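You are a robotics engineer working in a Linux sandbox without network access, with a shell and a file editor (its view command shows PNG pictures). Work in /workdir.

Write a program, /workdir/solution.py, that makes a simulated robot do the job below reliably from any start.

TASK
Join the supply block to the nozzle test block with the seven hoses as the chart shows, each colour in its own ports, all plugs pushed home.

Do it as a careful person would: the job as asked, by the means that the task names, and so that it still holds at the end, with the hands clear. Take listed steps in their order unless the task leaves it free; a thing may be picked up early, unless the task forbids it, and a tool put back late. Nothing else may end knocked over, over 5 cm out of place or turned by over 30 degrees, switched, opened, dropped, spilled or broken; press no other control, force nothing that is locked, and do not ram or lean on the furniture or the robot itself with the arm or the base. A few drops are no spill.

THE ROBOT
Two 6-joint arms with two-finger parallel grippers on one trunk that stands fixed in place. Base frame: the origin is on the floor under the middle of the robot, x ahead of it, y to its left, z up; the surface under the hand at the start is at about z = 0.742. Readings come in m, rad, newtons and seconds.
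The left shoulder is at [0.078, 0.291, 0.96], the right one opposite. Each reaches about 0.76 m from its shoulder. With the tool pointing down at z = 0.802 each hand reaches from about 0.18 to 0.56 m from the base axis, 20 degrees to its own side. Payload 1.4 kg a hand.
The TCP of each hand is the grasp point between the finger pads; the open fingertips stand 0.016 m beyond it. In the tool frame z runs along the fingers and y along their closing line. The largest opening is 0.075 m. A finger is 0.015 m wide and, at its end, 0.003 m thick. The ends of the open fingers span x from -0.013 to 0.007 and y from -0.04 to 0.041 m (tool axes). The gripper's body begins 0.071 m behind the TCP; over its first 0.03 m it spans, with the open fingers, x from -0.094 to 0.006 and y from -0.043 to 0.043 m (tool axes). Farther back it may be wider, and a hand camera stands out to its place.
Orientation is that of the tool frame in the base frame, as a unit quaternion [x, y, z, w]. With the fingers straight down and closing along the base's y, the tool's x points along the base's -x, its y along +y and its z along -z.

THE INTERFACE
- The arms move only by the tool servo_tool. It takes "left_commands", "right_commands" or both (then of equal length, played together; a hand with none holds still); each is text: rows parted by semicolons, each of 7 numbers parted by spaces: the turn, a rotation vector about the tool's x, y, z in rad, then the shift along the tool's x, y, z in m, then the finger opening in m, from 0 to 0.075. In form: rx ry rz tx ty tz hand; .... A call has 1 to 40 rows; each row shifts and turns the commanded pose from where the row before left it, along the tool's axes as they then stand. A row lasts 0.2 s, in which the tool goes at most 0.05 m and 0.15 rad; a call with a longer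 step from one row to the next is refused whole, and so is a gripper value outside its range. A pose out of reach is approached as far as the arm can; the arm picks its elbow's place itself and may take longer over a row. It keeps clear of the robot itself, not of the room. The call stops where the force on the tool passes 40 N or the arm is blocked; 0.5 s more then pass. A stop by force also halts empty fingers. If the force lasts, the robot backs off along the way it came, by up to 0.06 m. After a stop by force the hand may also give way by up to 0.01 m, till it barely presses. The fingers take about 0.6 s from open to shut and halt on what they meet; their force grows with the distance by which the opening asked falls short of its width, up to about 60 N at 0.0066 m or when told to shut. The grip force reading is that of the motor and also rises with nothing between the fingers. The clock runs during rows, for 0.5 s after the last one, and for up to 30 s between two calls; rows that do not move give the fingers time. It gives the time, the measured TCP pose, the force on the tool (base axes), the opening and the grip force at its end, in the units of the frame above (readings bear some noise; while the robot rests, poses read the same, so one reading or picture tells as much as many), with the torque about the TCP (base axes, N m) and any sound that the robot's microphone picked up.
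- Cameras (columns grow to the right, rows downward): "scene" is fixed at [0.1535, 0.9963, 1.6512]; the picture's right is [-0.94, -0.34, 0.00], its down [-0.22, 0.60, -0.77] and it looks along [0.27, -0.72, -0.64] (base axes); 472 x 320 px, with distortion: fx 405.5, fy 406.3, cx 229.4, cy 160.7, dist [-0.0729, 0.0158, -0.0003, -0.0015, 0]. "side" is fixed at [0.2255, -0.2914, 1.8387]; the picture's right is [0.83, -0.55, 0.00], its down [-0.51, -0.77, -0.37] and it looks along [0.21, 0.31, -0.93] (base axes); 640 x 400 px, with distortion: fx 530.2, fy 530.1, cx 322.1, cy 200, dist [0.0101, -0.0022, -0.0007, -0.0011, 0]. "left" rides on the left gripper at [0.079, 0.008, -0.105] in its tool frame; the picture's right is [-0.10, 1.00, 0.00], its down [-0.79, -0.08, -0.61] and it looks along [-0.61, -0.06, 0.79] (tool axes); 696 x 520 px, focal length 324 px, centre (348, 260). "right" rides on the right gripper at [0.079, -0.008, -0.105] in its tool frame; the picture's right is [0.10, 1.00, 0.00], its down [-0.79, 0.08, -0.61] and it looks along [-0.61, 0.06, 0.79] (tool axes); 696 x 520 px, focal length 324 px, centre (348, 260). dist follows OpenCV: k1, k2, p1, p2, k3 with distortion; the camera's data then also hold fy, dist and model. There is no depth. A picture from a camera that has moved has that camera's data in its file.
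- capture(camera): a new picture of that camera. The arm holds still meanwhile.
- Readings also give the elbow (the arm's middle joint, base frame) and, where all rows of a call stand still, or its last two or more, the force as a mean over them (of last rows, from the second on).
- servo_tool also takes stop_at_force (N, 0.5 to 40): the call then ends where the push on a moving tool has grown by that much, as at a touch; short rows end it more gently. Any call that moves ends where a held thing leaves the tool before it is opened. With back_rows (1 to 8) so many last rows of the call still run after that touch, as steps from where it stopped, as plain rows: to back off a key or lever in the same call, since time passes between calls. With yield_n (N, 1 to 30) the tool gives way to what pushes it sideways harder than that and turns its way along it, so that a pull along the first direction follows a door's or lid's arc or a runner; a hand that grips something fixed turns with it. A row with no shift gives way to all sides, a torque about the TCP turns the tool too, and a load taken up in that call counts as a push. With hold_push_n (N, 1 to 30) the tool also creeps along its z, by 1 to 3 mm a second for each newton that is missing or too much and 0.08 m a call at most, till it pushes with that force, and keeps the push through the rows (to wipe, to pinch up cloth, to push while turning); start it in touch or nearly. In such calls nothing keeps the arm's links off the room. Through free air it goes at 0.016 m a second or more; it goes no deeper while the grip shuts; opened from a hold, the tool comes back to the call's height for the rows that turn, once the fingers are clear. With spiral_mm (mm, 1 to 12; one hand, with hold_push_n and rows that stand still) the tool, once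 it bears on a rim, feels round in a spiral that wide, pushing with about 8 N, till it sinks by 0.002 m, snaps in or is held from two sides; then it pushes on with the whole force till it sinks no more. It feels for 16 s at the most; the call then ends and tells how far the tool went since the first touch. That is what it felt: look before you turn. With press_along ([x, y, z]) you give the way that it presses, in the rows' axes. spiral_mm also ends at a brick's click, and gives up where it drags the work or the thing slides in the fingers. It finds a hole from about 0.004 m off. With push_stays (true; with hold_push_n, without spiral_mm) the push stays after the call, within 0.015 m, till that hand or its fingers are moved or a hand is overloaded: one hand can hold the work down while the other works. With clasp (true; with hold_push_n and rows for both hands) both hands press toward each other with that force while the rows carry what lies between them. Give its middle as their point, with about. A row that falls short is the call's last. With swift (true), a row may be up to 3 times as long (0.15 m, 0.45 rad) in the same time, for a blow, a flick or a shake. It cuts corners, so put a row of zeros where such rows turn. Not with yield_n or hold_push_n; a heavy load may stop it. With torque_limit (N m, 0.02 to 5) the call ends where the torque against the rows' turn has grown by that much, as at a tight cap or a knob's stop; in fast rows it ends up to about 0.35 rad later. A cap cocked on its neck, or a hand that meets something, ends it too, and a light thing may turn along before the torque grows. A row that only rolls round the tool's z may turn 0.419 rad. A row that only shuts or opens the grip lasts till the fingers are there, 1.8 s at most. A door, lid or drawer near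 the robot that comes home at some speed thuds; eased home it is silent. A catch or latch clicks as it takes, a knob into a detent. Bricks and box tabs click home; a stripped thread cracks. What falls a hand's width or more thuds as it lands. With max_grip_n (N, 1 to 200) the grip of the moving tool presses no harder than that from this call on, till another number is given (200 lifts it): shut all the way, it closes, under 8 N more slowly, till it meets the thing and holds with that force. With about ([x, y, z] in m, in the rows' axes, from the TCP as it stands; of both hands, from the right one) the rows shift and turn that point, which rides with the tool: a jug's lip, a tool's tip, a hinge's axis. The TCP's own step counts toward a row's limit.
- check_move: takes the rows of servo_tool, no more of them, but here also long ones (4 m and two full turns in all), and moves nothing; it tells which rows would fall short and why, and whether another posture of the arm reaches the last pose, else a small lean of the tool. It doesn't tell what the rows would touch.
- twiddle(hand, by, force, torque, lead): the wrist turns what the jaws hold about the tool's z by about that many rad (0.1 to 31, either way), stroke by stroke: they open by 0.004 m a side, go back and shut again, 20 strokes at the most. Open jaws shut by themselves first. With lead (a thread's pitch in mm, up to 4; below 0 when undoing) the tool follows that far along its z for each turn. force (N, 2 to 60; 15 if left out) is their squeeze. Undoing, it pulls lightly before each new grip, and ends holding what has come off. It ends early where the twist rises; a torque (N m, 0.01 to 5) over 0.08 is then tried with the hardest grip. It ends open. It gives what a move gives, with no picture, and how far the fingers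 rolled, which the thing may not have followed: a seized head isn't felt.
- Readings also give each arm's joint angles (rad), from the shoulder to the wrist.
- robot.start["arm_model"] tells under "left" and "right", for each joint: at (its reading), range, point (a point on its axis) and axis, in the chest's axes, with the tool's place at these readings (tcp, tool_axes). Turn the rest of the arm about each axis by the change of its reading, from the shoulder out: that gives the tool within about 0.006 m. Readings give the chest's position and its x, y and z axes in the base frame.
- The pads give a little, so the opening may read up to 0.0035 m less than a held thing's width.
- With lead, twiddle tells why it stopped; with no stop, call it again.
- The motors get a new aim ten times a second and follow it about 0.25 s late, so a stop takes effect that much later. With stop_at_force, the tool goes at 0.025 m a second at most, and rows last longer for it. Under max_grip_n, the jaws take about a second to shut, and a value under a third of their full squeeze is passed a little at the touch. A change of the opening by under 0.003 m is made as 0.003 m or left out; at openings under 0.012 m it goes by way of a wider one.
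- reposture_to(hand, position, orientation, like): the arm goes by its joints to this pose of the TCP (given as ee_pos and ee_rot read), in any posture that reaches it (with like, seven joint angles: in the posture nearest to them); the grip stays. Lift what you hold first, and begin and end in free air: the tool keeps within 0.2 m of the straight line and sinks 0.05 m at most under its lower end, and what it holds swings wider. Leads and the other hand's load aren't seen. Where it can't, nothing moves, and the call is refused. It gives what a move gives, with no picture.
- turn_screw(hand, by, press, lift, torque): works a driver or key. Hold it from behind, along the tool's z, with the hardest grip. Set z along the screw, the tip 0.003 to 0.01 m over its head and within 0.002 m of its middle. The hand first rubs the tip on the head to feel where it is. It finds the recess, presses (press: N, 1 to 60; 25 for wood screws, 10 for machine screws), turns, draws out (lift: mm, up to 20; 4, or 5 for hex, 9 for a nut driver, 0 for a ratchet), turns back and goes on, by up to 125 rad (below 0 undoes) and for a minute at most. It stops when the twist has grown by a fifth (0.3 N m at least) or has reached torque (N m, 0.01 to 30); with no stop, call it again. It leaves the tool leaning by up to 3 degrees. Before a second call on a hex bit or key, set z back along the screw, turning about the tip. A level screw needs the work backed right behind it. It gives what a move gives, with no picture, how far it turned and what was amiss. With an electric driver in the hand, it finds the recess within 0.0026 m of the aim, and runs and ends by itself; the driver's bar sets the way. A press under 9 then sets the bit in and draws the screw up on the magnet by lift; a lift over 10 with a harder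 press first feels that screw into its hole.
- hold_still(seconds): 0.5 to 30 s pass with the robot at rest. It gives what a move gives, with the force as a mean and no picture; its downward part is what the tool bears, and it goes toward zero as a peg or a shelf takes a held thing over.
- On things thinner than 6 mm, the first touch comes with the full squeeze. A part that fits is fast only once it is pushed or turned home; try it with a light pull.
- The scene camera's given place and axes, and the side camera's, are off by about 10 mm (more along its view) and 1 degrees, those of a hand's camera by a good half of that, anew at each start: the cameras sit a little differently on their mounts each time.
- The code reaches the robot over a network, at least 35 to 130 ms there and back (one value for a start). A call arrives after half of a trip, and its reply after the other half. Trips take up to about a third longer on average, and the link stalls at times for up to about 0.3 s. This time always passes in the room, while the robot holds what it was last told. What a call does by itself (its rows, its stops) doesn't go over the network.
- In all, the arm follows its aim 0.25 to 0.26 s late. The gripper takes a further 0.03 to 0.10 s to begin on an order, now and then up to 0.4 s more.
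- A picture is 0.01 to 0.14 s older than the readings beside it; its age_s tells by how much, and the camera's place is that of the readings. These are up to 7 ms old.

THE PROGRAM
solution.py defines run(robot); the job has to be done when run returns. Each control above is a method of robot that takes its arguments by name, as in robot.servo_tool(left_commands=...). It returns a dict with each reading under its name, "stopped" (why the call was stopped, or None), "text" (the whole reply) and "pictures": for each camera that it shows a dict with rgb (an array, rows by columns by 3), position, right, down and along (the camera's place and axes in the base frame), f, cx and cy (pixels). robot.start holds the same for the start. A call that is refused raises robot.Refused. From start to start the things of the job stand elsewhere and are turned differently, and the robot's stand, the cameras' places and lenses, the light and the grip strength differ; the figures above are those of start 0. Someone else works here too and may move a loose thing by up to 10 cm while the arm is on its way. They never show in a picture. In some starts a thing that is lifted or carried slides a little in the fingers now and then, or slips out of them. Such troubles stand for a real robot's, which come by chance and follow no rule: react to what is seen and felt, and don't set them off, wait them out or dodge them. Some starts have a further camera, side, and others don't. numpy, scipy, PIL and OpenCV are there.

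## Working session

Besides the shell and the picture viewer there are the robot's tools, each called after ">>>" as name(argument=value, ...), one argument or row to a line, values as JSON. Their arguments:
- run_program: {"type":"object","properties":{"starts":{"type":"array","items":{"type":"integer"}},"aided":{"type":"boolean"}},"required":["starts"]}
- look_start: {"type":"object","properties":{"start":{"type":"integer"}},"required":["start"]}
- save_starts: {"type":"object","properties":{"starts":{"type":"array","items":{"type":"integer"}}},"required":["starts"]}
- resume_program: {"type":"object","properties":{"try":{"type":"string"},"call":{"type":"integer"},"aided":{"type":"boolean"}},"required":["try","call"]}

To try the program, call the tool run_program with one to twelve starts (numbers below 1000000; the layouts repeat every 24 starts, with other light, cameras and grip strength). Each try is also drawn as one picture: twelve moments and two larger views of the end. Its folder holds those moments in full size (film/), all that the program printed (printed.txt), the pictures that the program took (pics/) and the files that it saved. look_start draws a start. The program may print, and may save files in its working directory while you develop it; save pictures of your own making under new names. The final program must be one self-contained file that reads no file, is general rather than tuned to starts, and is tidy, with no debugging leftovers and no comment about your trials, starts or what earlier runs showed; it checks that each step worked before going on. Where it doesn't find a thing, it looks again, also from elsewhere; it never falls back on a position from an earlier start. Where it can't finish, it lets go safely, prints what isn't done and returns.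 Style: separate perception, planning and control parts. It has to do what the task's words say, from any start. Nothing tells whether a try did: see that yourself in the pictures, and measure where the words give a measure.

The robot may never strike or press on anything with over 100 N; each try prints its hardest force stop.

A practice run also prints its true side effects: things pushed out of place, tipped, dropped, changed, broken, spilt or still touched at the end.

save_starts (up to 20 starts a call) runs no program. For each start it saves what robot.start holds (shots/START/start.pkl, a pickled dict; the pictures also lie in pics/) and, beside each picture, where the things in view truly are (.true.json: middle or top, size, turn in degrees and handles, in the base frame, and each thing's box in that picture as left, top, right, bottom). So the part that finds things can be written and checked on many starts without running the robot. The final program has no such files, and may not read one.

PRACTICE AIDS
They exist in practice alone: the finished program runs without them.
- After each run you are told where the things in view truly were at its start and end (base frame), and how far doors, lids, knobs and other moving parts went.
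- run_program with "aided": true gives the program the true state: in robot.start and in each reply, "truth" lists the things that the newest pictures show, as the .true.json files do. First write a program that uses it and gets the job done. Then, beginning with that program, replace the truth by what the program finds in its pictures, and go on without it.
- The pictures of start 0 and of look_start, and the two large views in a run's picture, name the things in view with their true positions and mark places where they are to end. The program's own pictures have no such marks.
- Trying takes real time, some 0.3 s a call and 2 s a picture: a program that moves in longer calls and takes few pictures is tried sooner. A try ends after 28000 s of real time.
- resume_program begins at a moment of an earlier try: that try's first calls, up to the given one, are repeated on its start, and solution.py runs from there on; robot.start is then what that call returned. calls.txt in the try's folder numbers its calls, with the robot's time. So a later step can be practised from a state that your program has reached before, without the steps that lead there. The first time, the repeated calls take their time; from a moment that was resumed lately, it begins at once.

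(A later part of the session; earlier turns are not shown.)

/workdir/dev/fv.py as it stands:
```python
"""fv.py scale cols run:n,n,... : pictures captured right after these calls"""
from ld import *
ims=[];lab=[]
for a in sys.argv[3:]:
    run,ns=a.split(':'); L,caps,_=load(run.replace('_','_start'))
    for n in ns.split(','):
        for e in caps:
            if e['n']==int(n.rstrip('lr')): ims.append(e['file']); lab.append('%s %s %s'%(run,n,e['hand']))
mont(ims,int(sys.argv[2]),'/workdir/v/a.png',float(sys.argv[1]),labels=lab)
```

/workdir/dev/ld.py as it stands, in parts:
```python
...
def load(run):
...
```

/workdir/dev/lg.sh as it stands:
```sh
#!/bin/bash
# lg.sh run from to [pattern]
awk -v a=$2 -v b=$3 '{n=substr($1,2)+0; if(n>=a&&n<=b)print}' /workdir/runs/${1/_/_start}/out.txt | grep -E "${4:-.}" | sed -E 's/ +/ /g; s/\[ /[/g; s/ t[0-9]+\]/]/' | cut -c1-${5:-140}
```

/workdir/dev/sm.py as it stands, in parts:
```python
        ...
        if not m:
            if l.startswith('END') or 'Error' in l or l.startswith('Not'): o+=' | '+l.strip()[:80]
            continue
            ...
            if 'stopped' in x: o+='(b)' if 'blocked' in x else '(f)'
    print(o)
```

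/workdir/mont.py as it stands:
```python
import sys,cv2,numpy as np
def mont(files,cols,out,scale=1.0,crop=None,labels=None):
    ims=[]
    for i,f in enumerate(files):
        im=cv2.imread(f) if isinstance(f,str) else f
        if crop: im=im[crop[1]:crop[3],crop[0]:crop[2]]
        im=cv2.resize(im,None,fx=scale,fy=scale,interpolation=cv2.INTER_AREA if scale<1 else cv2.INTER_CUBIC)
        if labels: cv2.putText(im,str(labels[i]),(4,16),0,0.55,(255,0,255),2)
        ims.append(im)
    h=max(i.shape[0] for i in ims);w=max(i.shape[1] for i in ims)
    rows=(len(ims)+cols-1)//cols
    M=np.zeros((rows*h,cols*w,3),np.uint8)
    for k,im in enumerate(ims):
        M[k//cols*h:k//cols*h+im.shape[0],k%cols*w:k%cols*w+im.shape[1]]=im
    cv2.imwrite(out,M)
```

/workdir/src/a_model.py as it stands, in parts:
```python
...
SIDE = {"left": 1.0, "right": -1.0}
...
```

>>> run_program(
  starts=[60,61,62,111,64,65,66,67,68,69,70,71],
  aided=true,
)

```text
start 60: the program ran to its end; ended at 793 s after 448 calls; force stops 2, the hardest at 40 N; side effects: none; picture: runs/033_start60/film.png
truly, at the start (base frame, m): white hose middle [0.475, 0.226, 0.744]; white hose plug middle [0.327, 0.225, 0.747], turned 90.0 degrees; white hose plug middle [0.623, 0.226, 0.747], turned 90.0 degrees; yellow hose middle [0.463, 0.185, 0.744]; yellow hose plug middle [0.315, 0.192, 0.747], turned 87.0 degrees; yellow hose plug middle [0.612, 0.178, 0.747], turned 88.0 degrees; orange hose middle [0.582, 0.153, 0.744]; orange hose plug middle [0.435, 0.132, 0.747], turned 98.0 degrees; orange hose plug middle [0.728, 0.174, 0.747], turned 98.0 degrees; black hose middle [0.532, 0.089, 0.744]; black hose plug middle [0.384, 0.098, 0.747], turned 87.0 degrees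; black hose plug middle [0.68, 0.081, 0.747], turned 87.0 degrees; blue hose middle [0.534, -0.204, 0.744]; blue hose plug middle [0.386, -0.222, 0.747], turned 99.0 degrees; blue hose plug middle [0.682, -0.188, 0.747], turned 97.0 degrees; red hose middle [0.439, -0.236, 0.744]
truly, at the end (base frame, m): white hose middle [0.55, -0.058, 0.862]; white hose plug middle [0.568, 0.007, 0.787], turned -8.0 degrees; white hose plug middle [0.532, -0.117, 0.787], turned -20.0 degrees; yellow hose middle [0.555, -0.063, 0.861]; yellow hose plug middle [0.532, 0.007, 0.787], turned 17.0 degrees; yellow hose plug middle [0.568, -0.117, 0.787], turned -24.0 degrees; orange hose middle [0.477, -0.056, 0.862]; orange hose plug middle [0.496, 0.008, 0.787], turned 16.0 degrees; orange hose plug middle [0.46, -0.117, 0.787], turned -25.0 degrees; black hose middle [0.482, -0.059, 0.861]; black hose plug middle [0.46, 0.007, 0.787], turned 23.0 degrees; black hose plug middle [0.496, -0.117, 0.787], turned -26.0 degrees; blue hose middle [0.408, -0.053, 0.862]; blue hose plug middle [0.388, -0.117, 0.787], turned -180.0 degrees; blue hose plug middle [0.424, 0.007, 0.787], turned 161.0 degrees; red hose middle [0.372, -0.052, 0.862]

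start 61: the program ran to its end; ended at 700 s after 385 calls; force stops 0; side effects: none; picture: runs/033_start61/film.png
truly, at the start (base frame, m): white hose middle [0.411, 0.23, 0.744]; white hose plug middle [0.263, 0.225, 0.747], turned 92.0 degrees; white hose plug middle [0.559, 0.234, 0.747], turned 92.0 degrees; yellow hose middle [0.438, 0.187, 0.744]; yellow hose plug middle [0.29, 0.187, 0.747], turned 90.0 degrees; yellow hose plug middle [0.587, 0.186, 0.747], turned 90.0 degrees; orange hose middle [0.422, 0.152, 0.744]; orange hose plug middle [0.274, 0.154, 0.747], turned 89.0 degrees; orange hose plug middle [0.57, 0.15, 0.747], turned 89.0 degrees; black hose middle [0.463, 0.098, 0.744]; black hose plug middle [0.316, 0.081, 0.747], turned 97.0 degrees; black hose plug middle [0.61, 0.116, 0.747], turned 97.0 degrees; blue hose middle [0.538, -0.257, 0.744]; blue hose plug middle [0.396, -0.301, 0.747], turned 111.0 degrees; blue hose plug middle [0.683, -0.23, 0.747], turned 97.0 degrees; red hose middle [0.4, -0.216, 0.744]
truly, at the end (base frame, m): white hose middle [0.5, -0.058, 0.862]; white hose plug middle [0.518, 0.007, 0.787], turned -1.0 degrees; white hose plug middle [0.482, -0.117, 0.787], turned -14.0 degrees; yellow hose middle [0.505, -0.063, 0.861]; yellow hose plug middle [0.482, 0.007, 0.787], turned 2.0 degrees; yellow hose plug middle [0.518, -0.117, 0.787], turned -22.0 degrees; orange hose middle [0.425, -0.056, 0.862]; orange hose plug middle [0.446, 0.007, 0.787], turned 1.0 degrees; orange hose plug middle [0.41, -0.117, 0.787], turned -20.0 degrees; black hose middle [0.433, -0.059, 0.861]; black hose plug middle [0.41, 0.007, 0.787], turned 24.0 degrees; black hose plug middle [0.446, -0.117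, 0.787], turned -30.0 degrees; blue hose middle [0.358, -0.051, 0.862]; blue hose plug middle [0.338, -0.117, 0.787], turned 173.0 degrees; blue hose plug middle [0.374, 0.007, 0.787], turned 161.0 degrees; red hose middle [0.321, -0.051, 0.862]

start 62: the program ran to its end; ended at 768 s after 421 calls; force stops 0; side effects: none; picture: runs/033_start62/film.png
truly, at the start (base frame, m): white hose middle [0.499, 0.186, 0.75]; white hose plug middle [0.352, 0.205, 0.747], turned -97.0 degrees; white hose plug middle [0.645, 0.158, 0.747], turned -102.0 degrees; yellow hose middle [0.448, 0.181, 0.745]; yellow hose plug middle [0.3, 0.186, 0.747], turned 86.0 degrees; yellow hose plug middle [0.597, 0.18, 0.748], turned 91.0 degrees; orange hose middle [0.539, 0.188, 0.744]; orange hose plug middle [0.397, 0.145, 0.747], turned 106.0 degrees; orange hose plug middle [0.68, 0.235, 0.747], turned 109.0 degrees; black hose middle [0.478, 0.112, 0.744]; black hose plug middle [0.333, 0.083, 0.747], turned 101.0 degrees; black hose plug middle [0.623, 0.141, 0.747], turned 101.0 degrees; blue hose middle [0.483, -0.206, 0.744]; blue hose plug middle [0.335, -0.219, 0.747], turned 95.0 degrees; blue hose plug middle [0.631, -0.192, 0.747], turned 95.0 degrees; red hose middle [0.526, -0.282, 0.744]
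truly, at the end (base frame, m): white hose middle [0.552, -0.06, 0.861]; white hose plug middle [0.568, 0.007, 0.787], turned 161.0 degrees; white hose plug middle [0.532, -0.117, 0.787], turned -149.0 degrees; yellow hose middle [0.556, -0.064, 0.86]; yellow hose plug middle [0.532, 0.007, 0.787], turned 14.0 degrees; yellow hose plug middle [0.568, -0.117, 0.787], turned -23.0 degrees; orange hose middle [0.478, -0.057, 0.862]; orange hose plug middle [0.496, 0.007, 0.787], turned 8.0 degrees; orange hose plug middle [0.46, -0.117, 0.787], turned -23.0 degrees; black hose middle [0.482, -0.059, 0.861]; black hose plug middle [0.46, 0.007, 0.787], turned 26.0 degrees; black hose plug middle [0.496, -0.117, 0.787], turned -29.0 degrees; blue hose middle [0.409, -0.05, 0.861]; blue hose plug middle [0.388, -0.117, 0.787], turned 177.0 degrees; blue hose plug middle [0.424, 0.007, 0.787], turned 157.0 degrees; red hose middle [0.372, -0.052, 0.862]

start 111: the program ran to its end; ended at 818 s after 448 calls; force stops 0; side effects: none; picture: runs/033_start111/film.png
truly, at the start (base frame, m): white hose middle [0.462, 0.285, 0.744]; white hose plug middle [0.314, 0.285, 0.747], turned 90.0 degrees; white hose plug middle [0.61, 0.285, 0.747], turned 90.0 degrees; yellow hose middle [0.45, 0.246, 0.744]; yellow hose plug middle [0.302, 0.243, 0.747], turned 91.0 degrees; yellow hose plug middle [0.598, 0.249, 0.747], turned 91.0 degrees; orange hose middle [0.455, 0.187, 0.744]; orange hose plug middle [0.307, 0.187, 0.747], turned 90.0 degrees; orange hose plug middle [0.603, 0.188, 0.747], turned 90.0 degrees; black hose middle [0.439, 0.152, 0.744]; black hose plug middle [0.29, 0.156, 0.747], turned 89.0 degrees; black hose plug middle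 [0.587, 0.149, 0.747], turned 89.0 degrees; blue hose middle [0.554, -0.184, 0.744]; blue hose plug middle [0.407, -0.16, 0.747], turned 81.0 degrees; blue hose plug middle [0.701, -0.204, 0.747], turned 84.0 degrees; red hose middle [0.487, -0.225, 0.744]
truly, at the end (base frame, m): white hose middle [0.549, -0.008, 0.862]; white hose plug middle [0.568, 0.058, 0.787], turned 3.0 degrees; white hose plug middle [0.532, -0.066, 0.787], turned -24.0 degrees; yellow hose middle [0.556, -0.013, 0.861]; yellow hose plug middle [0.532, 0.057, 0.787], turned 7.0 degrees; yellow hose plug middle [0.568, -0.067, 0.787], turned -23.0 degrees; orange hose middle [0.478, -0.009, 0.862]; orange hose plug middle [0.496, 0.057, 0.787], turned 2.0 degrees; orange hose plug middle [0.46, -0.067, 0.787], turned -20.0 degrees; black hose middle [0.484, -0.013, 0.861]; black hose plug middle [0.46, 0.056, 0.787], turned 3.0 degrees; black hose plug middle [0.496, -0.067, 0.787], turned -22.0 degrees; blue hose middle [0.408, -0.002, 0.862]; blue hose plug middle [0.388, -0.067, 0.787], turned 165.0 degrees; blue hose plug middle [0.424, 0.057, 0.787], turned 159.0 degrees; red hose middle [0.374, -0.001, 0.862]

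start 64: the program ran to its end; ended at 721 s after 401 calls; force stops 0; side effects: none; picture: runs/033_start64/film.png
truly, at the start (base frame, m): white hose middle [0.506, 0.181, 0.744]; white hose plug middle [0.358, 0.18, 0.747], turned 90.0 degrees; white hose plug middle [0.655, 0.182, 0.747], turned 90.0 degrees; yellow hose middle [0.453, 0.148, 0.744]; yellow hose plug middle [0.305, 0.146, 0.747], turned 91.0 degrees; yellow hose plug middle [0.601, 0.149, 0.747], turned 91.0 degrees; orange hose middle [0.532, 0.111, 0.744]; orange hose plug middle [0.386, 0.086, 0.747], turned 100.0 degrees; orange hose plug middle [0.678, 0.137, 0.747], turned 100.0 degrees; black hose middle [0.503, 0.045, 0.744]; black hose plug middle [0.355, 0.048, 0.747], turned 89.0 degrees; black hose plug middle [0.651, 0.042, 0.747], turned 89.0 degrees; blue hose middle [0.466, -0.264, 0.744]; blue hose plug middle [0.317, -0.257, 0.747], turned 87.0 degrees; blue hose plug middle [0.614, -0.271, 0.747], turned 87.0 degrees; red hose middle [0.444, -0.315, 0.744]
truly, at the end (base frame, m): white hose middle [0.553, -0.107, 0.862]; white hose plug middle [0.568, -0.042, 0.787], turned 9.0 degrees; white hose plug middle [0.532, -0.167, 0.787], turned -29.0 degrees; yellow hose middle [0.555, -0.112, 0.861]; yellow hose plug middle [0.532, -0.043, 0.787], turned 3.0 degrees; yellow hose plug middle [0.568, -0.167, 0.787], turned -22.0 degrees; orange hose middle [0.479, -0.109, 0.862]; orange hose plug middle [0.496, -0.043, 0.787], turned 7.0 degrees; orange hose plug middle [0.46, -0.167, 0.787], turned -25.0 degrees; black hose middle [0.483, -0.113, 0.861]; black hose plug middle [0.46, -0.043, 0.787], turned 6.0 degrees; black hose plug middle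 [0.496, -0.167, 0.787], turned -25.0 degrees; blue hose middle [0.41, -0.103, 0.861]; blue hose plug middle [0.388, -0.167, 0.787], turned 156.0 degrees; blue hose plug middle [0.424, -0.043, 0.787], turned 161.0 degrees; red hose middle [0.372, -0.102, 0.862]

start 65: the program ran to its end; ended at 826 s after 437 calls; force stops 0; side effects: none; picture: runs/033_start65/film.png
truly, at the start (base frame, m): white hose middle [0.412, 0.185, 0.744]; white hose plug middle [0.264, 0.185, 0.747], turned 90.0 degrees; white hose plug middle [0.56, 0.185, 0.747], turned 90.0 degrees; yellow hose middle [0.471, 0.147, 0.744]; yellow hose plug middle [0.323, 0.148, 0.747], turned 90.0 degrees; yellow hose plug middle [0.619, 0.145, 0.747], turned 90.0 degrees; orange hose middle [0.425, 0.091, 0.744]; orange hose plug middle [0.277, 0.089, 0.747], turned 91.0 degrees; orange hose plug middle [0.573, 0.093, 0.747], turned 91.0 degrees; black hose middle [0.393, 0.037, 0.744]; black hose plug middle [0.244, 0.023, 0.747], turned 92.0 degrees; black hose plug middle [0.54, 0.034, 0.747], turned 92.0 degrees; blue hose middle [0.43, -0.278, 0.744]; blue hose plug middle [0.282, -0.278, 0.747], turned 90.0 degrees; blue hose plug middle [0.578, -0.279, 0.747], turned 90.0 degrees; red hose middle [0.415, -0.311, 0.744]
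truly, at the end (base frame, m): white hose middle [0.5, -0.109, 0.862]; white hose plug middle [0.518, -0.042, 0.787], turned 1.0 degrees; white hose plug middle [0.482, -0.167, 0.787], turned -21.0 degrees; yellow hose middle [0.505, -0.113, 0.861]; yellow hose plug middle [0.482, -0.043, 0.787], turned 9.0 degrees; yellow hose plug middle [0.518, -0.167, 0.787], turned -26.0 degrees; orange hose middle [0.428, -0.109, 0.862]; orange hose plug middle [0.446, -0.043, 0.787], turned -2.0 degrees; orange hose plug middle [0.41, -0.167, 0.787], turned -26.0 degrees; black hose middle [0.435, -0.111, 0.861]; black hose plug middle [0.446, -0.167, 0.787], turned 59.0 degrees; black hose plug middle [0.41, -0.043, 0.787], turned -25.0 degrees; blue hose middle [0.36, -0.1, 0.861]; blue hose plug middle [0.338, -0.167, 0.787], turned 171.0 degrees; blue hose plug middle [0.374, -0.043, 0.787], turned 153.0 degrees; red hose middle [0.323, -0.104, 0.862]

start 66: the program ran to its end; ended at 691 s after 377 calls; force stops 2, the hardest at 40 N; side effects: none; picture: runs/033_start66/film.png
truly, at the start (base frame, m): white hose middle [0.444, 0.224, 0.744]; white hose plug middle [0.296, 0.222, 0.747], turned 91.0 degrees; white hose plug middle [0.592, 0.226, 0.747], turned 91.0 degrees; yellow hose middle [0.476, 0.18, 0.744]; yellow hose plug middle [0.328, 0.183, 0.747], turned 89.0 degrees; yellow hose plug middle [0.624, 0.178, 0.747], turned 89.0 degrees; orange hose middle [0.49, 0.136, 0.744]; orange hose plug middle [0.342, 0.136, 0.747], turned 90.0 degrees; orange hose plug middle [0.639, 0.137, 0.747], turned 90.0 degrees; black hose middle [0.458, 0.091, 0.744]; black hose plug middle [0.31, 0.1, 0.747], turned 87.0 degrees; black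 hose plug middle [0.606, 0.083, 0.747], turned 87.0 degrees; blue hose middle [0.555, -0.225, 0.744]; blue hose plug middle [0.409, -0.199, 0.747], turned 80.0 degrees; blue hose plug middle [0.701, -0.251, 0.747], turned 80.0 degrees; red hose middle [0.436, -0.255, 0.744]
truly, at the end (base frame, m): white hose middle [0.549, -0.058, 0.862]; white hose plug middle [0.568, 0.008, 0.787], turned 6.0 degrees; white hose plug middle [0.532, -0.117, 0.787], turned -20.0 degrees; yellow hose middle [0.555, -0.064, 0.86]; yellow hose plug middle [0.532, 0.007, 0.787], turned 5.0 degrees; yellow hose plug middle [0.568, -0.117, 0.787], turned -27.0 degrees; orange hose middle [0.478, -0.058, 0.862]; orange hose plug middle [0.496, 0.008, 0.787], turned 0.0 degrees; orange hose plug middle [0.46, -0.117, 0.787], turned -17.0 degrees; black hose middle [0.482, -0.06, 0.862]; black hose plug middle [0.46, 0.007, 0.787], turned -16.0 degrees; black hose plug middle [0.496, -0.117, 0.787], turned -4.0 degrees; blue hose middle [0.409, -0.053, 0.861]; blue hose plug middle [0.388, -0.117, 0.787], turned 153.0 degrees; blue hose plug middle [0.424, 0.007, 0.787], turned 159.0 degrees; red hose middle [0.371, -0.051, 0.862]

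start 67: the program ran to its end; ended at 1301 s after 680 calls; force stops 1, the hardest at 40 N; side effects: hs black b is still touched; hs black hose is still touched; picture: runs/033_start67/film.png
truly, at the start (base frame, m): white hose middle [0.47, 0.266, 0.744]; white hose plug middle [0.322, 0.267, 0.747], turned 90.0 degrees; white hose plug middle [0.618, 0.266, 0.747], turned 90.0 degrees; yellow hose middle [0.408, 0.23, 0.744]; yellow hose plug middle [0.26, 0.229, 0.747], turned 90.0 degrees; yellow hose plug middle [0.556, 0.23, 0.747], turned 90.0 degrees; orange hose middle [0.495, 0.184, 0.744]; orange hose plug middle [0.347, 0.181, 0.747], turned 91.0 degrees; orange hose plug middle [0.643, 0.188, 0.747], turned 91.0 degrees; black hose middle [0.41, 0.135, 0.744]; black hose plug middle [0.26, 0.128, 0.747], turned 90.0 degrees; black hose plug middle [0.557, 0.128, 0.747], turned 90.0 degrees; blue hose middle [0.461, -0.156, 0.744]; blue hose plug middle [0.313, -0.175, 0.747], turned 97.0 degrees; blue hose plug middle [0.608, -0.136, 0.747], turned 98.0 degrees; red hose middle [0.437, -0.209, 0.744]
truly, at the end (base frame, m): white hose middle [0.5, -0.009, 0.862]; white hose plug middle [0.518, 0.057, 0.787], turned 4.0 degrees; white hose plug middle [0.482, -0.067, 0.787], turned -26.0 degrees; yellow hose middle [0.505, -0.014, 0.86]; yellow hose plug middle [0.482, 0.057, 0.787], turned 5.0 degrees; yellow hose plug middle [0.518, -0.067, 0.787], turned -20.0 degrees; orange hose middle [0.429, -0.013, 0.861]; orange hose plug middle [0.446, 0.057, 0.787], turned 1.0 degrees; orange hose plug middle [0.41, -0.067, 0.787], turned -16.0 degrees; black hose middle [0.412, 0.141, 1.105]; black hose plug middle [0.43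, 0.176, 0.994], turned -166.0 degrees; black hose plug middle [0.345, 0.122, 1.114], turned 30.0 degrees; blue hose middle [0.358, -0.001, 0.862]; blue hose plug middle [0.338, -0.067, 0.787], turned 166.0 degrees; blue hose plug middle [0.374, 0.057, 0.787], turned 160.0 degrees; red hose middle [0.321, -0.002, 0.862]

start 68: the program ran to its end; ended at 878 s after 494 calls; force stops 1, the hardest at 40 N; side effects: none; picture: runs/033_start68/film.png
truly, at the start (base frame, m): white hose middle [0.46, 0.227, 0.744]; white hose plug middle [0.312, 0.223, 0.747], turned 91.0 degrees; white hose plug middle [0.608, 0.231, 0.747], turned 91.0 degrees; yellow hose middle [0.455, 0.186, 0.744]; yellow hose plug middle [0.307, 0.191, 0.747], turned 88.0 degrees; yellow hose plug middle [0.603, 0.181, 0.747], turned 88.0 degrees; orange hose middle [0.499, 0.142, 0.744]; orange hose plug middle [0.351, 0.146, 0.747], turned 88.0 degrees; orange hose plug middle [0.647, 0.137, 0.747], turned 88.0 degrees; black hose middle [0.532, 0.107, 0.744]; black hose plug middle [0.384, 0.113, 0.747], turned 87.0 degrees; black hose plug middle [0.68, 0.1, 0.747], turned 87.0 degrees; blue hose middle [0.543, -0.216, 0.744]; blue hose plug middle [0.395, -0.217, 0.747], turned 91.0 degrees; blue hose plug middle [0.691, -0.214, 0.747], turned 91.0 degrees; red hose middle [0.54, -0.299, 0.744]
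truly, at the end (base frame, m): white hose middle [0.551, -0.058, 0.862]; white hose plug middle [0.568, 0.008, 0.787], turned 4.0 degrees; white hose plug middle [0.532, -0.117, 0.787], turned -25.0 degrees; yellow hose middle [0.555, -0.063, 0.86]; yellow hose plug middle [0.532, 0.007, 0.787], turned 6.0 degrees; yellow hose plug middle [0.568, -0.117, 0.787], turned -25.0 degrees; orange hose middle [0.475, -0.056, 0.862]; orange hose plug middle [0.496, 0.007, 0.787], turned -15.0 degrees; orange hose plug middle [0.46, -0.117, 0.787], turned -9.0 degrees; black hose middle [0.483, -0.058, 0.86]; black hose plug middle [0.46, 0.008, 0.787], turned 9.0 degrees; black hose plug middle [0.496, -0.118, 0.787], turned -24.0 degrees; blue hose middle [0.407, -0.053, 0.862]; blue hose plug middle [0.388, -0.117, 0.787], turned -174.0 degrees; blue hose plug middle [0.424, 0.007, 0.787], turned 162.0 degrees; red hose middle [0.371, -0.053, 0.862]

start 69: the program ran to its end; ended at 752 s after 398 calls; force stops 0; side effects: none; picture: runs/033_start69/film.png
truly, at the start (base frame, m): white hose middle [0.462, 0.335, 0.744]; white hose plug middle [0.314, 0.335, 0.747], turned 90.0 degrees; white hose plug middle [0.61, 0.335, 0.747], turned 90.0 degrees; yellow hose middle [0.467, 0.288, 0.744]; yellow hose plug middle [0.319, 0.289, 0.747], turned 89.0 degrees; yellow hose plug middle [0.616, 0.286, 0.747], turned 89.0 degrees; orange hose middle [0.476, 0.248, 0.744]; orange hose plug middle [0.328, 0.256, 0.747], turned 87.0 degrees; orange hose plug middle [0.624, 0.239, 0.747], turned 87.0 degrees; black hose middle [0.454, 0.196, 0.744]; black hose plug middle [0.306, 0.179, 0.747], turned 100.0 degrees; black hose plug middle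 [0.602, 0.205, 0.747], turned 93.0 degrees; blue hose middle [0.467, -0.113, 0.744]; blue hose plug middle [0.319, -0.106, 0.747], turned 87.0 degrees; blue hose plug middle [0.615, -0.12, 0.747], turned 87.0 degrees; red hose middle [0.446, -0.152, 0.744]
truly, at the end (base frame, m): white hose middle [0.548, 0.038, 0.861]; white hose plug middle [0.568, 0.107, 0.787], turned 8.0 degrees; white hose plug middle [0.532, -0.017, 0.787], turned -10.0 degrees; yellow hose middle [0.557, 0.038, 0.861]; yellow hose plug middle [0.532, 0.107, 0.787], turned 19.0 degrees; yellow hose plug middle [0.568, -0.017, 0.787], turned -8.0 degrees; orange hose middle [0.476, 0.044, 0.862]; orange hose plug middle [0.496, 0.108, 0.787], turned 11.0 degrees; orange hose plug middle [0.46, -0.017, 0.787], turned -2.0 degrees; black hose middle [0.482, 0.041, 0.861]; black hose plug middle [0.46, 0.108, 0.787], turned 15.0 degrees; black hose plug middle [0.496, -0.017, 0.787], turned -27.0 degrees; blue hose middle [0.409, 0.048, 0.862]; blue hose plug middle [0.388, -0.017, 0.787], turned 156.0 degrees; blue hose plug middle [0.424, 0.107, 0.787], turned 159.0 degrees; red hose middle [0.373, 0.05, 0.862]

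start 70: the program ran to its end; ended at 744 s after 405 calls; force stops 1, the hardest at 40 N; side effects: none; picture: runs/033_start70/film.png
truly, at the start (base frame, m): white hose middle [0.402, 0.18, 0.744]; white hose plug middle [0.254, 0.178, 0.747], turned 91.0 degrees; white hose plug middle [0.55, 0.181, 0.747], turned 91.0 degrees; yellow hose middle [0.396, 0.133, 0.744]; yellow hose plug middle [0.248, 0.137, 0.747], turned 88.0 degrees; yellow hose plug middle [0.544, 0.128, 0.747], turned 88.0 degrees; orange hose middle [0.386, 0.098, 0.744]; orange hose plug middle [0.238, 0.099, 0.747], turned 90.0 degrees; orange hose plug middle [0.535, 0.097, 0.747], turned 90.0 degrees; black hose middle [0.458, 0.044, 0.744]; black hose plug middle [0.31, 0.035, 0.747], turned 93.0 degrees; black hose plug middle [0.606, 0.052, 0.747], turned 93.0 degrees; blue hose middle [0.487, -0.279, 0.744]; blue hose plug middle [0.347, -0.329, 0.747], turned 115.0 degrees; blue hose plug middle [0.631, -0.252, 0.747], turned 96.0 degrees; red hose middle [0.397, -0.264, 0.75]
truly, at the end (base frame, m): white hose middle [0.5, -0.11, 0.862]; white hose plug middle [0.518, -0.043, 0.787], turned 5.0 degrees; white hose plug middle [0.482, -0.167, 0.787], turned -29.0 degrees; yellow hose middle [0.505, -0.114, 0.861]; yellow hose plug middle [0.482, -0.043, 0.787], turned 3.0 degrees; yellow hose plug middle [0.518, -0.167, 0.787], turned -28.0 degrees; orange hose middle [0.426, -0.107, 0.862]; orange hose plug middle [0.446, -0.043, 0.787], turned 0.0 degrees; orange hose plug middle [0.41, -0.167, 0.787], turned -22.0 degrees; black hose middle [0.433, -0.109, 0.861]; black hose plug middle [0.41, -0.043, 0.787], turned 24.0 degrees; black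 hose plug middle [0.446, -0.167, 0.787], turned -30.0 degrees; blue hose middle [0.359, -0.101, 0.861]; blue hose plug middle [0.338, -0.167, 0.787], turned 167.0 degrees; blue hose plug middle [0.374, -0.043, 0.787], turned 154.0 degrees; red hose middle [0.321, -0.102, 0.863]

start 71: the program ran to its end; ended at 819 s after 469 calls; force stops 2, the hardest at 40 N; side effects: none; picture: runs/033_start71/film.png
truly, at the start (base frame, m): white hose middle [0.479, 0.26, 0.744]; white hose plug middle [0.331, 0.268, 0.747], turned 87.0 degrees; white hose plug middle [0.627, 0.252, 0.747], turned 87.0 degrees; yellow hose middle [0.398, 0.271, 0.753]; yellow hose plug middle [0.251, 0.283, 0.747], turned 85.0 degrees; yellow hose plug middle [0.546, 0.257, 0.747], turned 85.0 degrees; orange hose middle [0.42, 0.19, 0.745]; orange hose plug middle [0.271, 0.193, 0.747], turned 88.0 degrees; orange hose plug middle [0.568, 0.19, 0.748], turned 91.0 degrees; black hose middle [0.504, 0.179, 0.744]; black hose plug middle [0.357, 0.154, 0.747], turned 100.0 degrees; black hose plug middle [0.65, 0.205, 0.747], turned 100.0 degrees; blue hose middle [0.485, -0.162, 0.744]; blue hose plug middle [0.338, -0.182, 0.747], turned 98.0 degrees; blue hose plug middle [0.632, -0.143, 0.747], turned 98.0 degrees; red hose middle [0.409, -0.204, 0.744]
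truly, at the end (base frame, m): white hose middle [0.5, -0.007, 0.862]; white hose plug middle [0.518, 0.057, 0.787], turned -1.0 degrees; white hose plug middle [0.482, -0.067, 0.787], turned -21.0 degrees; yellow hose middle [0.505, -0.007, 0.863]; yellow hose plug middle [0.482, 0.056, 0.787], turned -19.0 degrees; yellow hose plug middle [0.518, -0.067, 0.787], turned 23.0 degrees; orange hose middle [0.431, -0.01, 0.861]; orange hose plug middle [0.446, 0.057, 0.787], turned 160.0 degrees; orange hose plug middle [0.41, -0.067, 0.787], turned -149.0 degrees; black hose middle [0.433, -0.013, 0.86]; black hose plug middle [0.411, 0.058, 0.787], turned 10.0 degrees; black hose plug middle [0.446, -0.067, 0.787], turned -26.0 degrees; blue hose middle [0.36, -0.002, 0.861]; blue hose plug middle [0.338, -0.067, 0.787], turned 163.0 degrees; blue hose plug middle [0.374, 0.057, 0.787], turned 158.0 degrees; red hose middle [0.322, -0.004, 0.862]
```

```bash
cd /workdir; python3 - <<'E'
s=open('dev/sm.py').read()
s=s.replace("    print(o)","    print(re.sub(r' \\| \\w+@\\d+ ph{1,2}L\\.{1,2}!R\\.{1,2}!(?= \\|)','',o.replace('(b)','').replace('(f)','')).replace('_start','_').replace('All seven hoses are connected.','ALL'))").replace("l.startswith('Not')","l.startswith(('Not','All'))").replace("l.strip()[:80]","l.strip()[:40].split(' cpu')[0]")
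open('dev/sm.py','w').write(s)
E
python3 dev/sm.py '033*' | cut -c1-700; grep -h '] seated' runs/033*/out.txt | sed -E 's/ +/ /g' | cut -d' ' -f4- | head -12
```

```text
033_111: | green@237 phL.!R...!.! | green@389  POP@395 U POP@401 UL.!R...!.! | ALL | END t818 real 1658
033_60: | white@101 p THUD@112  <STOP@112> phL.!R.! | green@417  POP@423 UL..! | ALL | END t793 real 1543
033_61: | black@141 phhhL.!R..! | ALL | END t700 real 1355
033_62: | black@145 phhhL.!R.! | red@353 p <STOP@363> phL.!R.! | ALL | END t768 real 1489
033_64: | orange@206 phL.!R...! | ALL | END t721 real 1437
033_65: | black@143 phhhL.!R.! | red@336 phL.....!R.! | green@406  POP@412 UL..! | ALL | END t826 real 1580
033_66: | ALL | END t691 real 1392
033_67: | white@103 p THUD@114  <STOP@114> phL.!R.! | black@165 phh <lost@197> hhh <noclose@220> hhh <lost@248> h <lost@256> phhhh <lost@310> hhhhhh <lost@367> hh <lost@378> hh <lost@389>  | black@580 phh <lost@600> hh <lost@611> hh <lost@622> hh <lost@633> phh <lost@666> hh | if s.t-s.t0>globals().get('TMAX',1e9): r | SystemError: time limit | END t1301 real 2381
033_68: | blue@294 p <STOP@305> phhL.!R.! | green@438  POP@444 UL..! | green@468  POP@474 UL.! | Not done: the green hose is not known to | END t878 real 1711
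033_69: | black@148 phhhL.!R.! | ALL | END t752 real 1433
033_70: | red@332 phhhL.!R.! | ALL | END t744 real 1413
033_71: | red@323 phL.!R............ <nosnap@417>  POP@426 UhL.!R.! | ALL | END t819 real 1687
[-0.4 -0.7 0.2 -0.4 0.2 0. -0.1] [0.59 0.44 0.62 0.63 0.7 0.65 0.68] [0 0 0 0 1 0 0]
[-1.1 0.1 0.8 -0.2 -0. 0.8 0. ] [0.62 0.39 0.56 0.64 0.61 0.64 0.66] [0 0 0 0 1 0 0]
[-0.3 -0.7 0.3 -0.3 -0.1 0. 0.1] [0.59 0.43 0.64 0.62 0.71 0.64 0.64] [0 0 0 0 0 0 0]
[-0.8 -0.8 0.9 -0. 0.1 1. 0.7] [0.62 0.39 0.57 0.64 0.63 0.62 0.65] [0 0 0 0 0 0 0]
[-0.3 -0.4 0. -0.4 0.1 -0. 0.1] [0.63 0.47 0.67 0.66 0.72 0.68 0.69] [0 0 0 0 1 0 0]
[-1.8 -0.7 0. -0.6 0.4 -0.3 0.5] [0.63 0.37 0.58 0.64 0.66 0.63 0.67] [0 0 0 0 0 0 0]
[-0.1 -0.4 -0. -0.3 0.1 0. 0.2] [0.63 0.49 0.67 0.64 0.74 0.66 0.68] [0 0 0 0 0 0 0]
[-1.8 -0.7 -0.1 -0.8 0.2 0.3 0.4] [0.63 0.39 0.57 0.64 0.64 0.66 0.69] [0 0 0 0 0 0 0]
[-0.1 -0.6 0. -0.3 0. 0.1 0. ] [0.62 0.45 0.62 0.62 0.7 0.63 0.66] [0 0 0 0 0 0 0]
[-1.3 -0.9 -0.2 -0. 0.2 0.6 0.7] [0.63 0.4 0.57 0.63 0.63 0.65 0.69] [0 0 0 0 0 0 0]
[-0.4 -0.5 0. -0.3 -0.3 0. -0.1] [0.66 0.48 0.68 0.63 0.72 0.69 0.67] [0 0 0 0 0 0 0]
[-1.9 -0.8 0. 0. -0.8 0.1 -0.6] [0.6 0.35 0.57 0.63 0.63 0.64 0.67] [0 0 0 0 0 0 0]
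```

```bash
cd /workdir/dev; export OMP_NUM_THREADS=1; ./lg.sh 033_67 165 260 'hanging|near|held|SETB|roots' 150; python3 fv.py 0.5 3 033_67:180,181,184,187,190,197 
```

```text
[178] held black 0.50 w 0.0130 angle -75 [0.7 0.3 12.9] T[260 128 748] tilt 89 d[1. -2.8 -3.2]
[184] hanging black 0.46 off [10.4 -1.6 -21.1] [-0.1 0.18 -0.98] [1, 0] T[359 22 950] tilt 3 d[21.4 -3.6 -8.1]
[187] hanging black 0.51 off [-1.4 -28.9 -20.1] [0.05 0.2 -0.98] [1, 1] T[363 10 951] tilt 4 d[5.6 -18.9 -8.1]
[189] near black 0.75 angle 57 short 33.6 [-42.3 -0.6 12.5] [0.14 0.19 -0.97] T[358 -42 965] tilt 11 d[3. -5.3 -2.1]
[191] near black 0.74 angle 62 short 32.3 [-41.6 -11.3 14.5] [0.16 0.19 -0.97] T[342 -78 984] tilt 15 d[0.3 -5.4 -1.2]
[193] near black 0.71 angle 67 short 17.8 [-47. -14.4 -2.5] [0.23 0.14 -0.96] T[317 -100 1018] tilt 17 d[1.4 -3.2 -1.1]
[195] near black 0.61 angle 72 short 13.0 [-56.2 -7.9 -8.2] [0.29 0.1 -0.95] T[299 -117 1056] tilt 26 d[1. -0.6 -0.6]
[197] SETBACK the hanging plug was lost from sight
[203] hanging black 0.29 off [53. -7.2 18. ] [-0.21 -0.1 -0.97] [1, 0] T[386 60 1241] tilt 148 d[37. -47.2 -260. ]
[206] hanging black 0.28 off [-2.9 31.8 -31.8] [-0.35 0.17 -0.92] [1, 1] T[279 232 1082] tilt 27 d[88.1 -180.2 -150.8]
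[209] hanging black 0.35 off [-25.3 -9.4 32.2] [0.87 -0.45 -0.18] [1, 1] T[145 46 1114] tilt 39 d[199.7 -35.4 -118.8]
[211] near black 0.38 angle 57 short 11.6 [-31.1 -25.3 -7. ] [0.9 -0.44 -0.02] T[240 84 973] tilt 23 d[82.4 -74. 26.2]
[213] near black 0.37 angle 62 short -2.9 [-12.5 -10. -11. ] [0.89 -0.45 0.04] T[230 97 951] tilt 27 d[93.2 -73.1 49.7]
[215] near black 0.32 angle 62 short -6.2 [10.9 12.2 -2.2] [0.9 -0.44 -0.01] T[311 13 955] tilt 8 d[0.1 8.7 36.5]
[217] near black 0.42 angle 62 short -4.9 [0.3 5.9 -5.5] [0.89 -0.45 -0.06] T[318 14 954] tilt 8 d[-6.4 12.1 41.9]
[220] held black 0.22 w 0.0000 angle 61 [4.6 3.7 11.9] T[317 17 954] tilt 8 d[-4.7 7.3 48.4]
[220] SETBACK the fingers did not close on the plug
[227] hanging black 0.55 off [-47.8 -9.8 4.9] [-0.02 -0.04 -1. ] [1, 0] T[312 18 972] tilt 8 d[10.2 -7.8 -4.1]
[230] hanging black 0.69 off [-54.2 -3.4 7.6] [0.06 -0.12 -0.99] [1, 1] T[312 18 972] tilt 8 d[3.8 -1.4 -1.4]
[232] near black 0.85 angle 57 short 2.7 [-3.5 -0.9 0.9] [0.06 -0.12 -0.99] T[312 18 972] tilt 8 d[2. -4.3 -1.2]
[234] near black 0.86 angle 57 short -0.7 [0.9 0.6 -0.2] [0.06 -0.11 -0.99] T[312 18 972] tilt 8 d[1.8 -4.2 -1.4]
[237] held black 0.79 w 0.0123 angle 58 [4.5 -0.5 11.8] T[312 17 971] tilt 10 d[2.5 -3.8 -1.5]
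[246] hanging black 0.56 off [34.1 61.1 18. ] [0.25 -0.37 -0.9 ] [1, 1] T[399 43 983] tilt 25 d[5.1 -1.9 -2. ]
[248] SETBACK the hanging plug was lost from sight
[254] hanging black 0.56 off [31. 80.6 4.5] [0.27 -0.3 -0.92] [1, 1] T[397 63 970] tilt 23 d[4. -2.4 -2.5]
[256] SETBACK the hanging plug was lost from sight
```

```bash
cd /workdir/dev; export OMP_NUM_THREADS=1; python3 fv.py 0.5 3 033_67:183,184,187,189,246,248 ; ./lg.sh 033_67 165 178 '.' 150
```

```text
[165] ===== hose black
[168] lying black 0.62 [0.266 0.127 0.744] T[260 128 747] tilt 90 d[5.8 -0.9 -2.5]
[168] lying black 0.55 [0.564 0.127 0.746] T[557 128 747] tilt 90 d[6.6 -1.2 -0.9]
[168] best cost 2.06 right
[171] lying black 0.71 [0.263 0.126 0.745] T[260 128 747] tilt 90 d[3.4 -2.3 -1.7]
[171] lying black 0.58 [0.56 0.124 0.746] T[557 128 747] tilt 90 d[3.1 -3.7 -0.8]
[171] best cost 2.06 right
[174] close black 0.67 T[260 128 747] tilt 90 d[3.6 -3.2 -2.6]
[176] pick right angle -75 open 0.028 cost 2.08 [2.4 -0.8 12.4] roll 0.00
[178] held black 0.50 w 0.0130 angle -75 [0.7 0.3 12.9] T[260 128 748] tilt 89 d[1. -2.8 -3.2]
```

View /workdir/v/a.png

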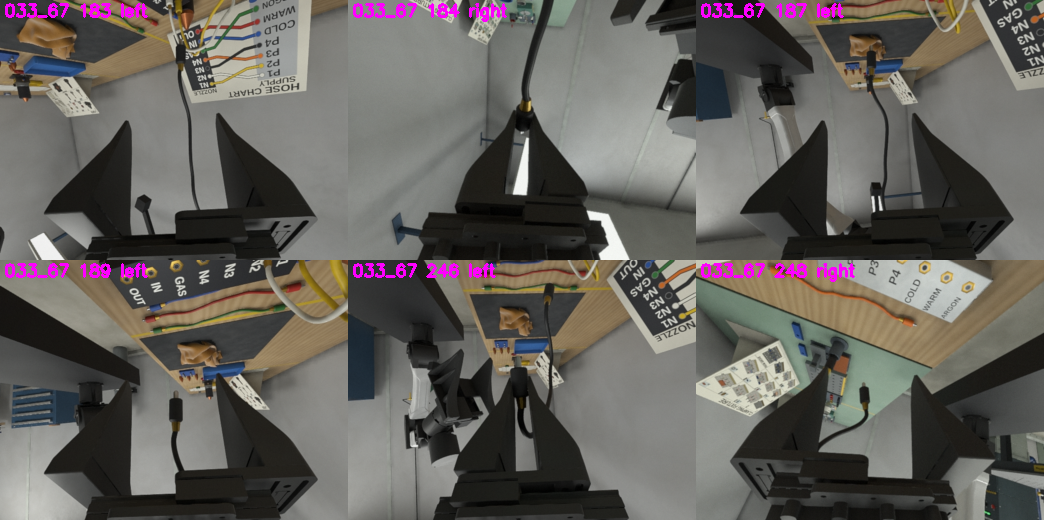

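```bash
cd /workdir/dev; export OMP_NUM_THREADS=1; ./lg.sh 033_67 257 390 'pick|hanging|near|held b|SETB|roots|put' 130 | sed 's/ black//; s/SETBACK the hanging plug was//' | cut -c1-105; ./lg.sh 033_67 580 612 'pick|hanging|near|held b|SETB|roots|put' 130| sed 's/ black//; s/SETBACK the hanging plug was//'| cut -c1-105;  python3 fv.py 0.5 3 033_67:594,595,598,600,376,378 
```

```text
[263] put down
[272] pick left angle 57 open 0.019 cost 0.52 [1.7 -2.7 16.8] roll 0.00
[274] held 0.69 w 0.0125 angle 57 [5.2 -0.1 13.8] T[330 270 749] tilt 97 d[5.9 0.7 1.1]
[280] hanging 0.41 off [90.8 161.5 6.5] [0.36 0.04 -0.93] [1, 0] T[427 114 978] tilt 23 d[33.8 27.5 -8.5]
[283] hanging 0.49 off [61.2 131.1 14.5] [0.45 0.2 -0.87] [1, 1] T[427 114 979] tilt 23 d[4.2 -2.9 -1.5]
[285] near 0.79 angle 54 short 18.1 [-9.2 -5.3 15.7] [0.37 0.18 -0.91] T[431 127 982] tilt 24 d[2.1 2. -1
[287] near 0.81 angle 59 short 14.0 [-10.2 -5.8 10.2] [0.37 0.17 -0.91] T[430 142 989] tilt 25 d[3.3 0.5 
[289] near 0.80 angle 64 short 11.0 [-5.8 -8.2 9.4] [0.4 0.18 -0.9 ] T[437 154 993] tilt 28 d[2.3 -0.4 -1
[291] near 0.77 angle 69 short 7.7 [-4.4 -8.1 6.6] [0.42 0.2 -0.88] T[442 162 999] tilt 31 d[2.9 0.6 -1.4
[293] near 0.76 angle 73 short 2.3 [-2.8 -6.9 1.5] [0.44 0.22 -0.87] T[447 166 1005] tilt 32 d[1.7 -0.5 -
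[295] near 0.71 angle 75 short -1.5 [-0.3 -8.1 -1.6] [0.46 0.24 -0.85] T[454 166 1009] tilt 34 d[1.9 -1.3
[298] held 0.54 w 0.0130 angle 74 [-0.4 0.4 11. ] T[453 164 1011] tilt 32 d[2.2 -0. -0.6]
[305] hanging 0.40 off [94.3 168.4 5.6] [0.34 0.02 -0.94] [1, 0] T[426 116 978] tilt 24 d[38.3 32.4 -9.4]
[308] hanging 0.40 off [63.2 96.7 -53.4] [-0.11 -0.21 -0.97] [1, 1] T[427 114 978] tilt 24 d[6.2 -37.3 -6
[310]  lost from sight
[316] hanging 0.42 off [97.7 165.7 5.9] [0.32 -0.02 -0.95] [1, 0] T[430 114 978] tilt 24 d[37.7 31.7 -9.1
[319] hanging 0.50 off [63.2 130.1 14.7] [0.47 0.26 -0.84] [1, 1] T[430 114 978] tilt 24 d[3.2 -3.9 -0.3]
[321] near 0.79 angle 54 short 16.4 [-7.1 -9. 15.2] [0.39 0.24 -0.89] T[436 124 981] tilt 26 d[1.9 2.9 -1
[323] near 0.81 angle 59 short 11.1 [-7.4 -7. 8.6] [0.38 0.23 -0.9 ] T[438 139 991] tilt 27 d[3.6 0.2 -1.
[325] near 0.82 angle 64 short 8.2 [-3.6 -11.1 7.4] [0.42 0.24 -0.87] T[445 148 994] tilt 30 d[3. -0.2 -1
[327] near 0.76 angle 68 short 2.5 [-4.1 -3.9 1. ] [0.42 0.25 -0.87] T[449 150 1001] tilt 30 d[2.6 -0.5 -
[329] near 0.73 angle 70 short -0.4 [-3. -3.7 -1.5] [0.41 0.27 -0.87] T[450 150 1004] tilt 30 d[2.4 -1.3 
[332] held 0.57 w 0.0125 angle 69 [-1.2 0.5 13.1] T[448 151 1004] tilt 30 d[2.2 0.1 -1.6]
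[339] hanging 0.41 off [93.4 167.3 6.4] [0.38 0.08 -0.92] [1, 0] T[430 117 977] tilt 24 d[33.4 30.3 -7.6]
[342] hanging 0.50 off [64.4 136.8 12. ] [0.47 0.25 -0.84] [1, 1] T[429 115 977] tilt 23 d[5.4 1.8 -2. ]
[344] near 0.79 angle 54 short 17.1 [-10.1 -3.4 13.9] [0.38 0.22 -0.9 ] T[433 130 980] tilt 25 d[2.4 1.8 
[346] near 0.81 angle 59 short 11.6 [-6.2 -7.4 9.9] [0.39 0.21 -0.9 ] T[436 145 987] tilt 27 d[3.5 -0.6 -
[348] near 0.80 angle 64 short 10.0 [-5.3 -8.4 8.5] [0.43 0.23 -0.87] T[443 154 989] tilt 30 d[2.2 1.1 -1
[350] near 0.77 angle 69 short 5.7 [-7.2 -2.6 3.3] [0.39 0.24 -0.89] T[440 160 998] tilt 30 d[2.4 -0.3 -0
[352] near 0.75 angle 72 short 0.7 [-3.3 -5.4 -0.4] [0.4 0.25 -0.88] T[443 161 1003] tilt 30 d[2.9 -1.4 -
[355] held 0.60 w 0.0126 angle 71 [1.8 0.3 13.7] T[442 166 1006] tilt 29 d[3.5 -3.1 -2.4]
[362] hanging 0.42 off [93.9 164. 3.9] [0.32 -0.03 -0.95] [1, 0] T[427 120 976] tilt 23 d[36.9 24. -9.1]
[365] hanging 0.40 off [63.3 96. -52.3] [-0.11 -0.23 -0.97] [1, 1] T[428 116 976] tilt 23 d[5.3 -40. -65.
[367]  lost from sight
[373] hanging 0.41 off [91.4 161.4 3. ] [0.33 0.01 -0.94] [1, 0] T[428 114 975] tilt 23 d[33.4 27.4 -9. ]
[376] hanging 0.38 off [64.1 97.7 -53. ] [-0.1 -0.22 -0.97] [1, 1] T[428 114 975] tilt 23 d[6.1 -36.3 -65
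[378]  lost from sight
[384] hanging 0.42 off [88.4 160. 4.1] [0.33 -0.01 -0.94] [1, 0] T[426 114 975] tilt 23 d[32.4 26. -7.9]
[387] hanging 0.40 off [62.7 96.9 -53.3] [-0.11 -0.24 -0.96] [1, 1] T[426 114 975] tilt 23 d[6.7 -37.1 -6
[389]  lost from sight
[587] pick left angle 57 open 0.028 cost 0.07 [-0.9 0.2 15.4] roll 0.00
[589] held 0.67 w 0.0125 angle 57 [0.8 -0.2 12.5] T[286 250 748] tilt 97 d[4.1 -1.6 0.4]
[595] hanging 0.41 off [90.6 168.3 2.6] [0.29 -0.03 -0.96] [1, 0] T[427 120 975] tilt 23 d[33.6 28.3 -9.4
[598] hanging 0.39 off [63.9 97.7 -53.6] [-0.09 -0.21 -0.97] [1, 1] T[426 119 975] tilt 22 d[7.9 -41.3 -6
[600]  lost from sight
[606] hanging 0.42 off [91.3 164.9 4.1] [0.3 -0.02 -0.95] [1, 0] T[426 116 976] tilt 22 d[35.3 28.9 -8.9]
[609] hanging 0.40 off [63.1 95.9 -53.7] [-0.09 -0.22 -0.97] [1, 1] T[426 115 976] tilt 22 d[7.1 -39.1 -6
[611]  lost from sight
```

View /workdir/v/a.png

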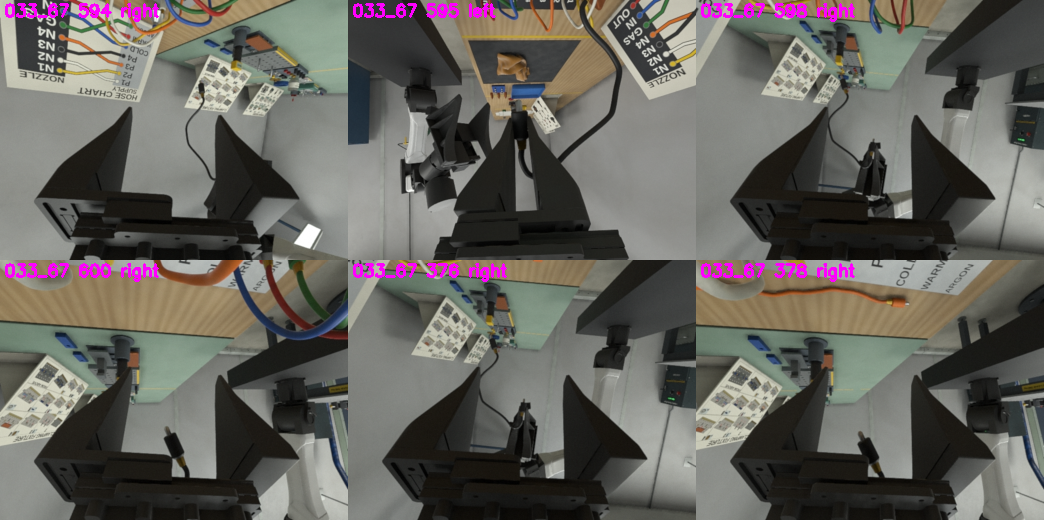

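```bash
cd /workdir/dev; export OMP_NUM_THREADS=1; cat ev.py; cat > hg.py <<'E'
from ld import *
import re
rows=[]
for d in sorted(sum((glob.glob('/workdir/runs/'+p) for p in sys.argv[1].split(',')),[])):
    L=pickle.load(open(d+'/log.pkl','rb')); R={e['n']:e['r'] for e in L if 'r' in e}
    ls=open(d+'/out.txt').read().split('\n'); hand=None
    for i,l in enumerate(ls):
        m=re.search(r'pick (\w+) angle (-?\d+)',l)
        if m: hand,ang=m[1],int(m[2])
        m=re.match(r'\[(\d+) t\d+\] hanging (\w+) ([\d.]+) off \[(.*?)\] \[(.*?)\] \[1, 1\]',l)
        if m and hand and float(m[3])>.3:
            Rm=Rotation.from_quat(R[int(m[1])][hand+'_ee_rot']).as_matrix(); tilt=np.degrees(np.arccos(-Rm[2,2]))
            sh=[]
            for k in ls[i+1:]:
                q=re.search(r'near .* short (-?[\d.]+)',k)
                if not q: break
                sh.append(round(float(q[1])))
            rows.append((d[-2:],m[2],hand,ang,round(tilt),np.array(m[4].split(),float).round(),np.array(m[5].split(),float),sh)); hand=None
print(len(rows))
for a in sorted({r[3]//10 for r in rows}):
    x=[r for r in rows if r[3]//10==a]; o=np.array([r[5]*[1,SIDE[r[2]],1] for r in x]); print(a*10,len(x),'tilt',np.mean([r[4] for r in x]).round(),o.mean(0).round(),o.std(0).round(),np.array([r[6]*[1,SIDE[r[2]],1] for r in x]).mean(0).round(2))
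for r in rows:
    if np.linalg.norm(r[5])>55 or len(r[7])>2: print(*r)
E
python3 hg.py '031*,033*' | cut -c1-130 | head -50
```

```text
"""ev.py pattern kinds [from to] : crops of the logged sightings"""
from ld import *
def events(run):
    L,caps,_=load(run); EV=pickle.load(open('/workdir/runs/%s/ev.pkl'%run,'rb'))
    sn=[e for e in L if e['kind']=='snap']
    if not sn: return
    cal=Calibration.__new__(Calibration); cal.__dict__.update(sn[0]['state']['cal'])
    for v in EV:
        def pics(v=v):
            ps=[]
            for k,c in zip(v['pics'],v['cams']):
                e=caps[k]; p=cal.picture(e['hand'],rgb(e),e['q'],e['opening']); p.camera=c; p.e=e; ps.append(p)
            return ps
        yield v,pics,cal
def runs(pat): return sorted(os.path.basename(d) for p in pat.split(',') for d in glob.glob('/workdir/runs/'+p))
if __name__=='__main__':
    ims=[]; lo,hi=(map(int,sys.argv[3:5]) if len(sys.argv)>3 else (0,1e9))
    for run in runs(sys.argv[1]):
        for v,pics,cal in events(run):
            if v['kind'] in sys.argv[2] and lo<=v['n']<=hi:
                for p in pics(): ims.append(crop(p,Plug(**v['plug']),'%s %d %s %.2f'%(run[9:],v['n'],v['kind'][:4],v['plug']['score'])))
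    print(len(ims)); mont(ims[:70],10,'/workdir/v/a.png')Traceback (most recent call last):
  File "/workdir/dev/hg.py", line 12, in <module>
    Rm=Rotation.from_quat(R[int(m[1])][hand+'_ee_rot']).as_matrix(); tilt=np.degrees(np.arccos(-Rm[2,2]))
                          ~~~~~~~~~~~~^^^^^^^^^^^^^^^^
KeyError: 'left_ee_rot'
```

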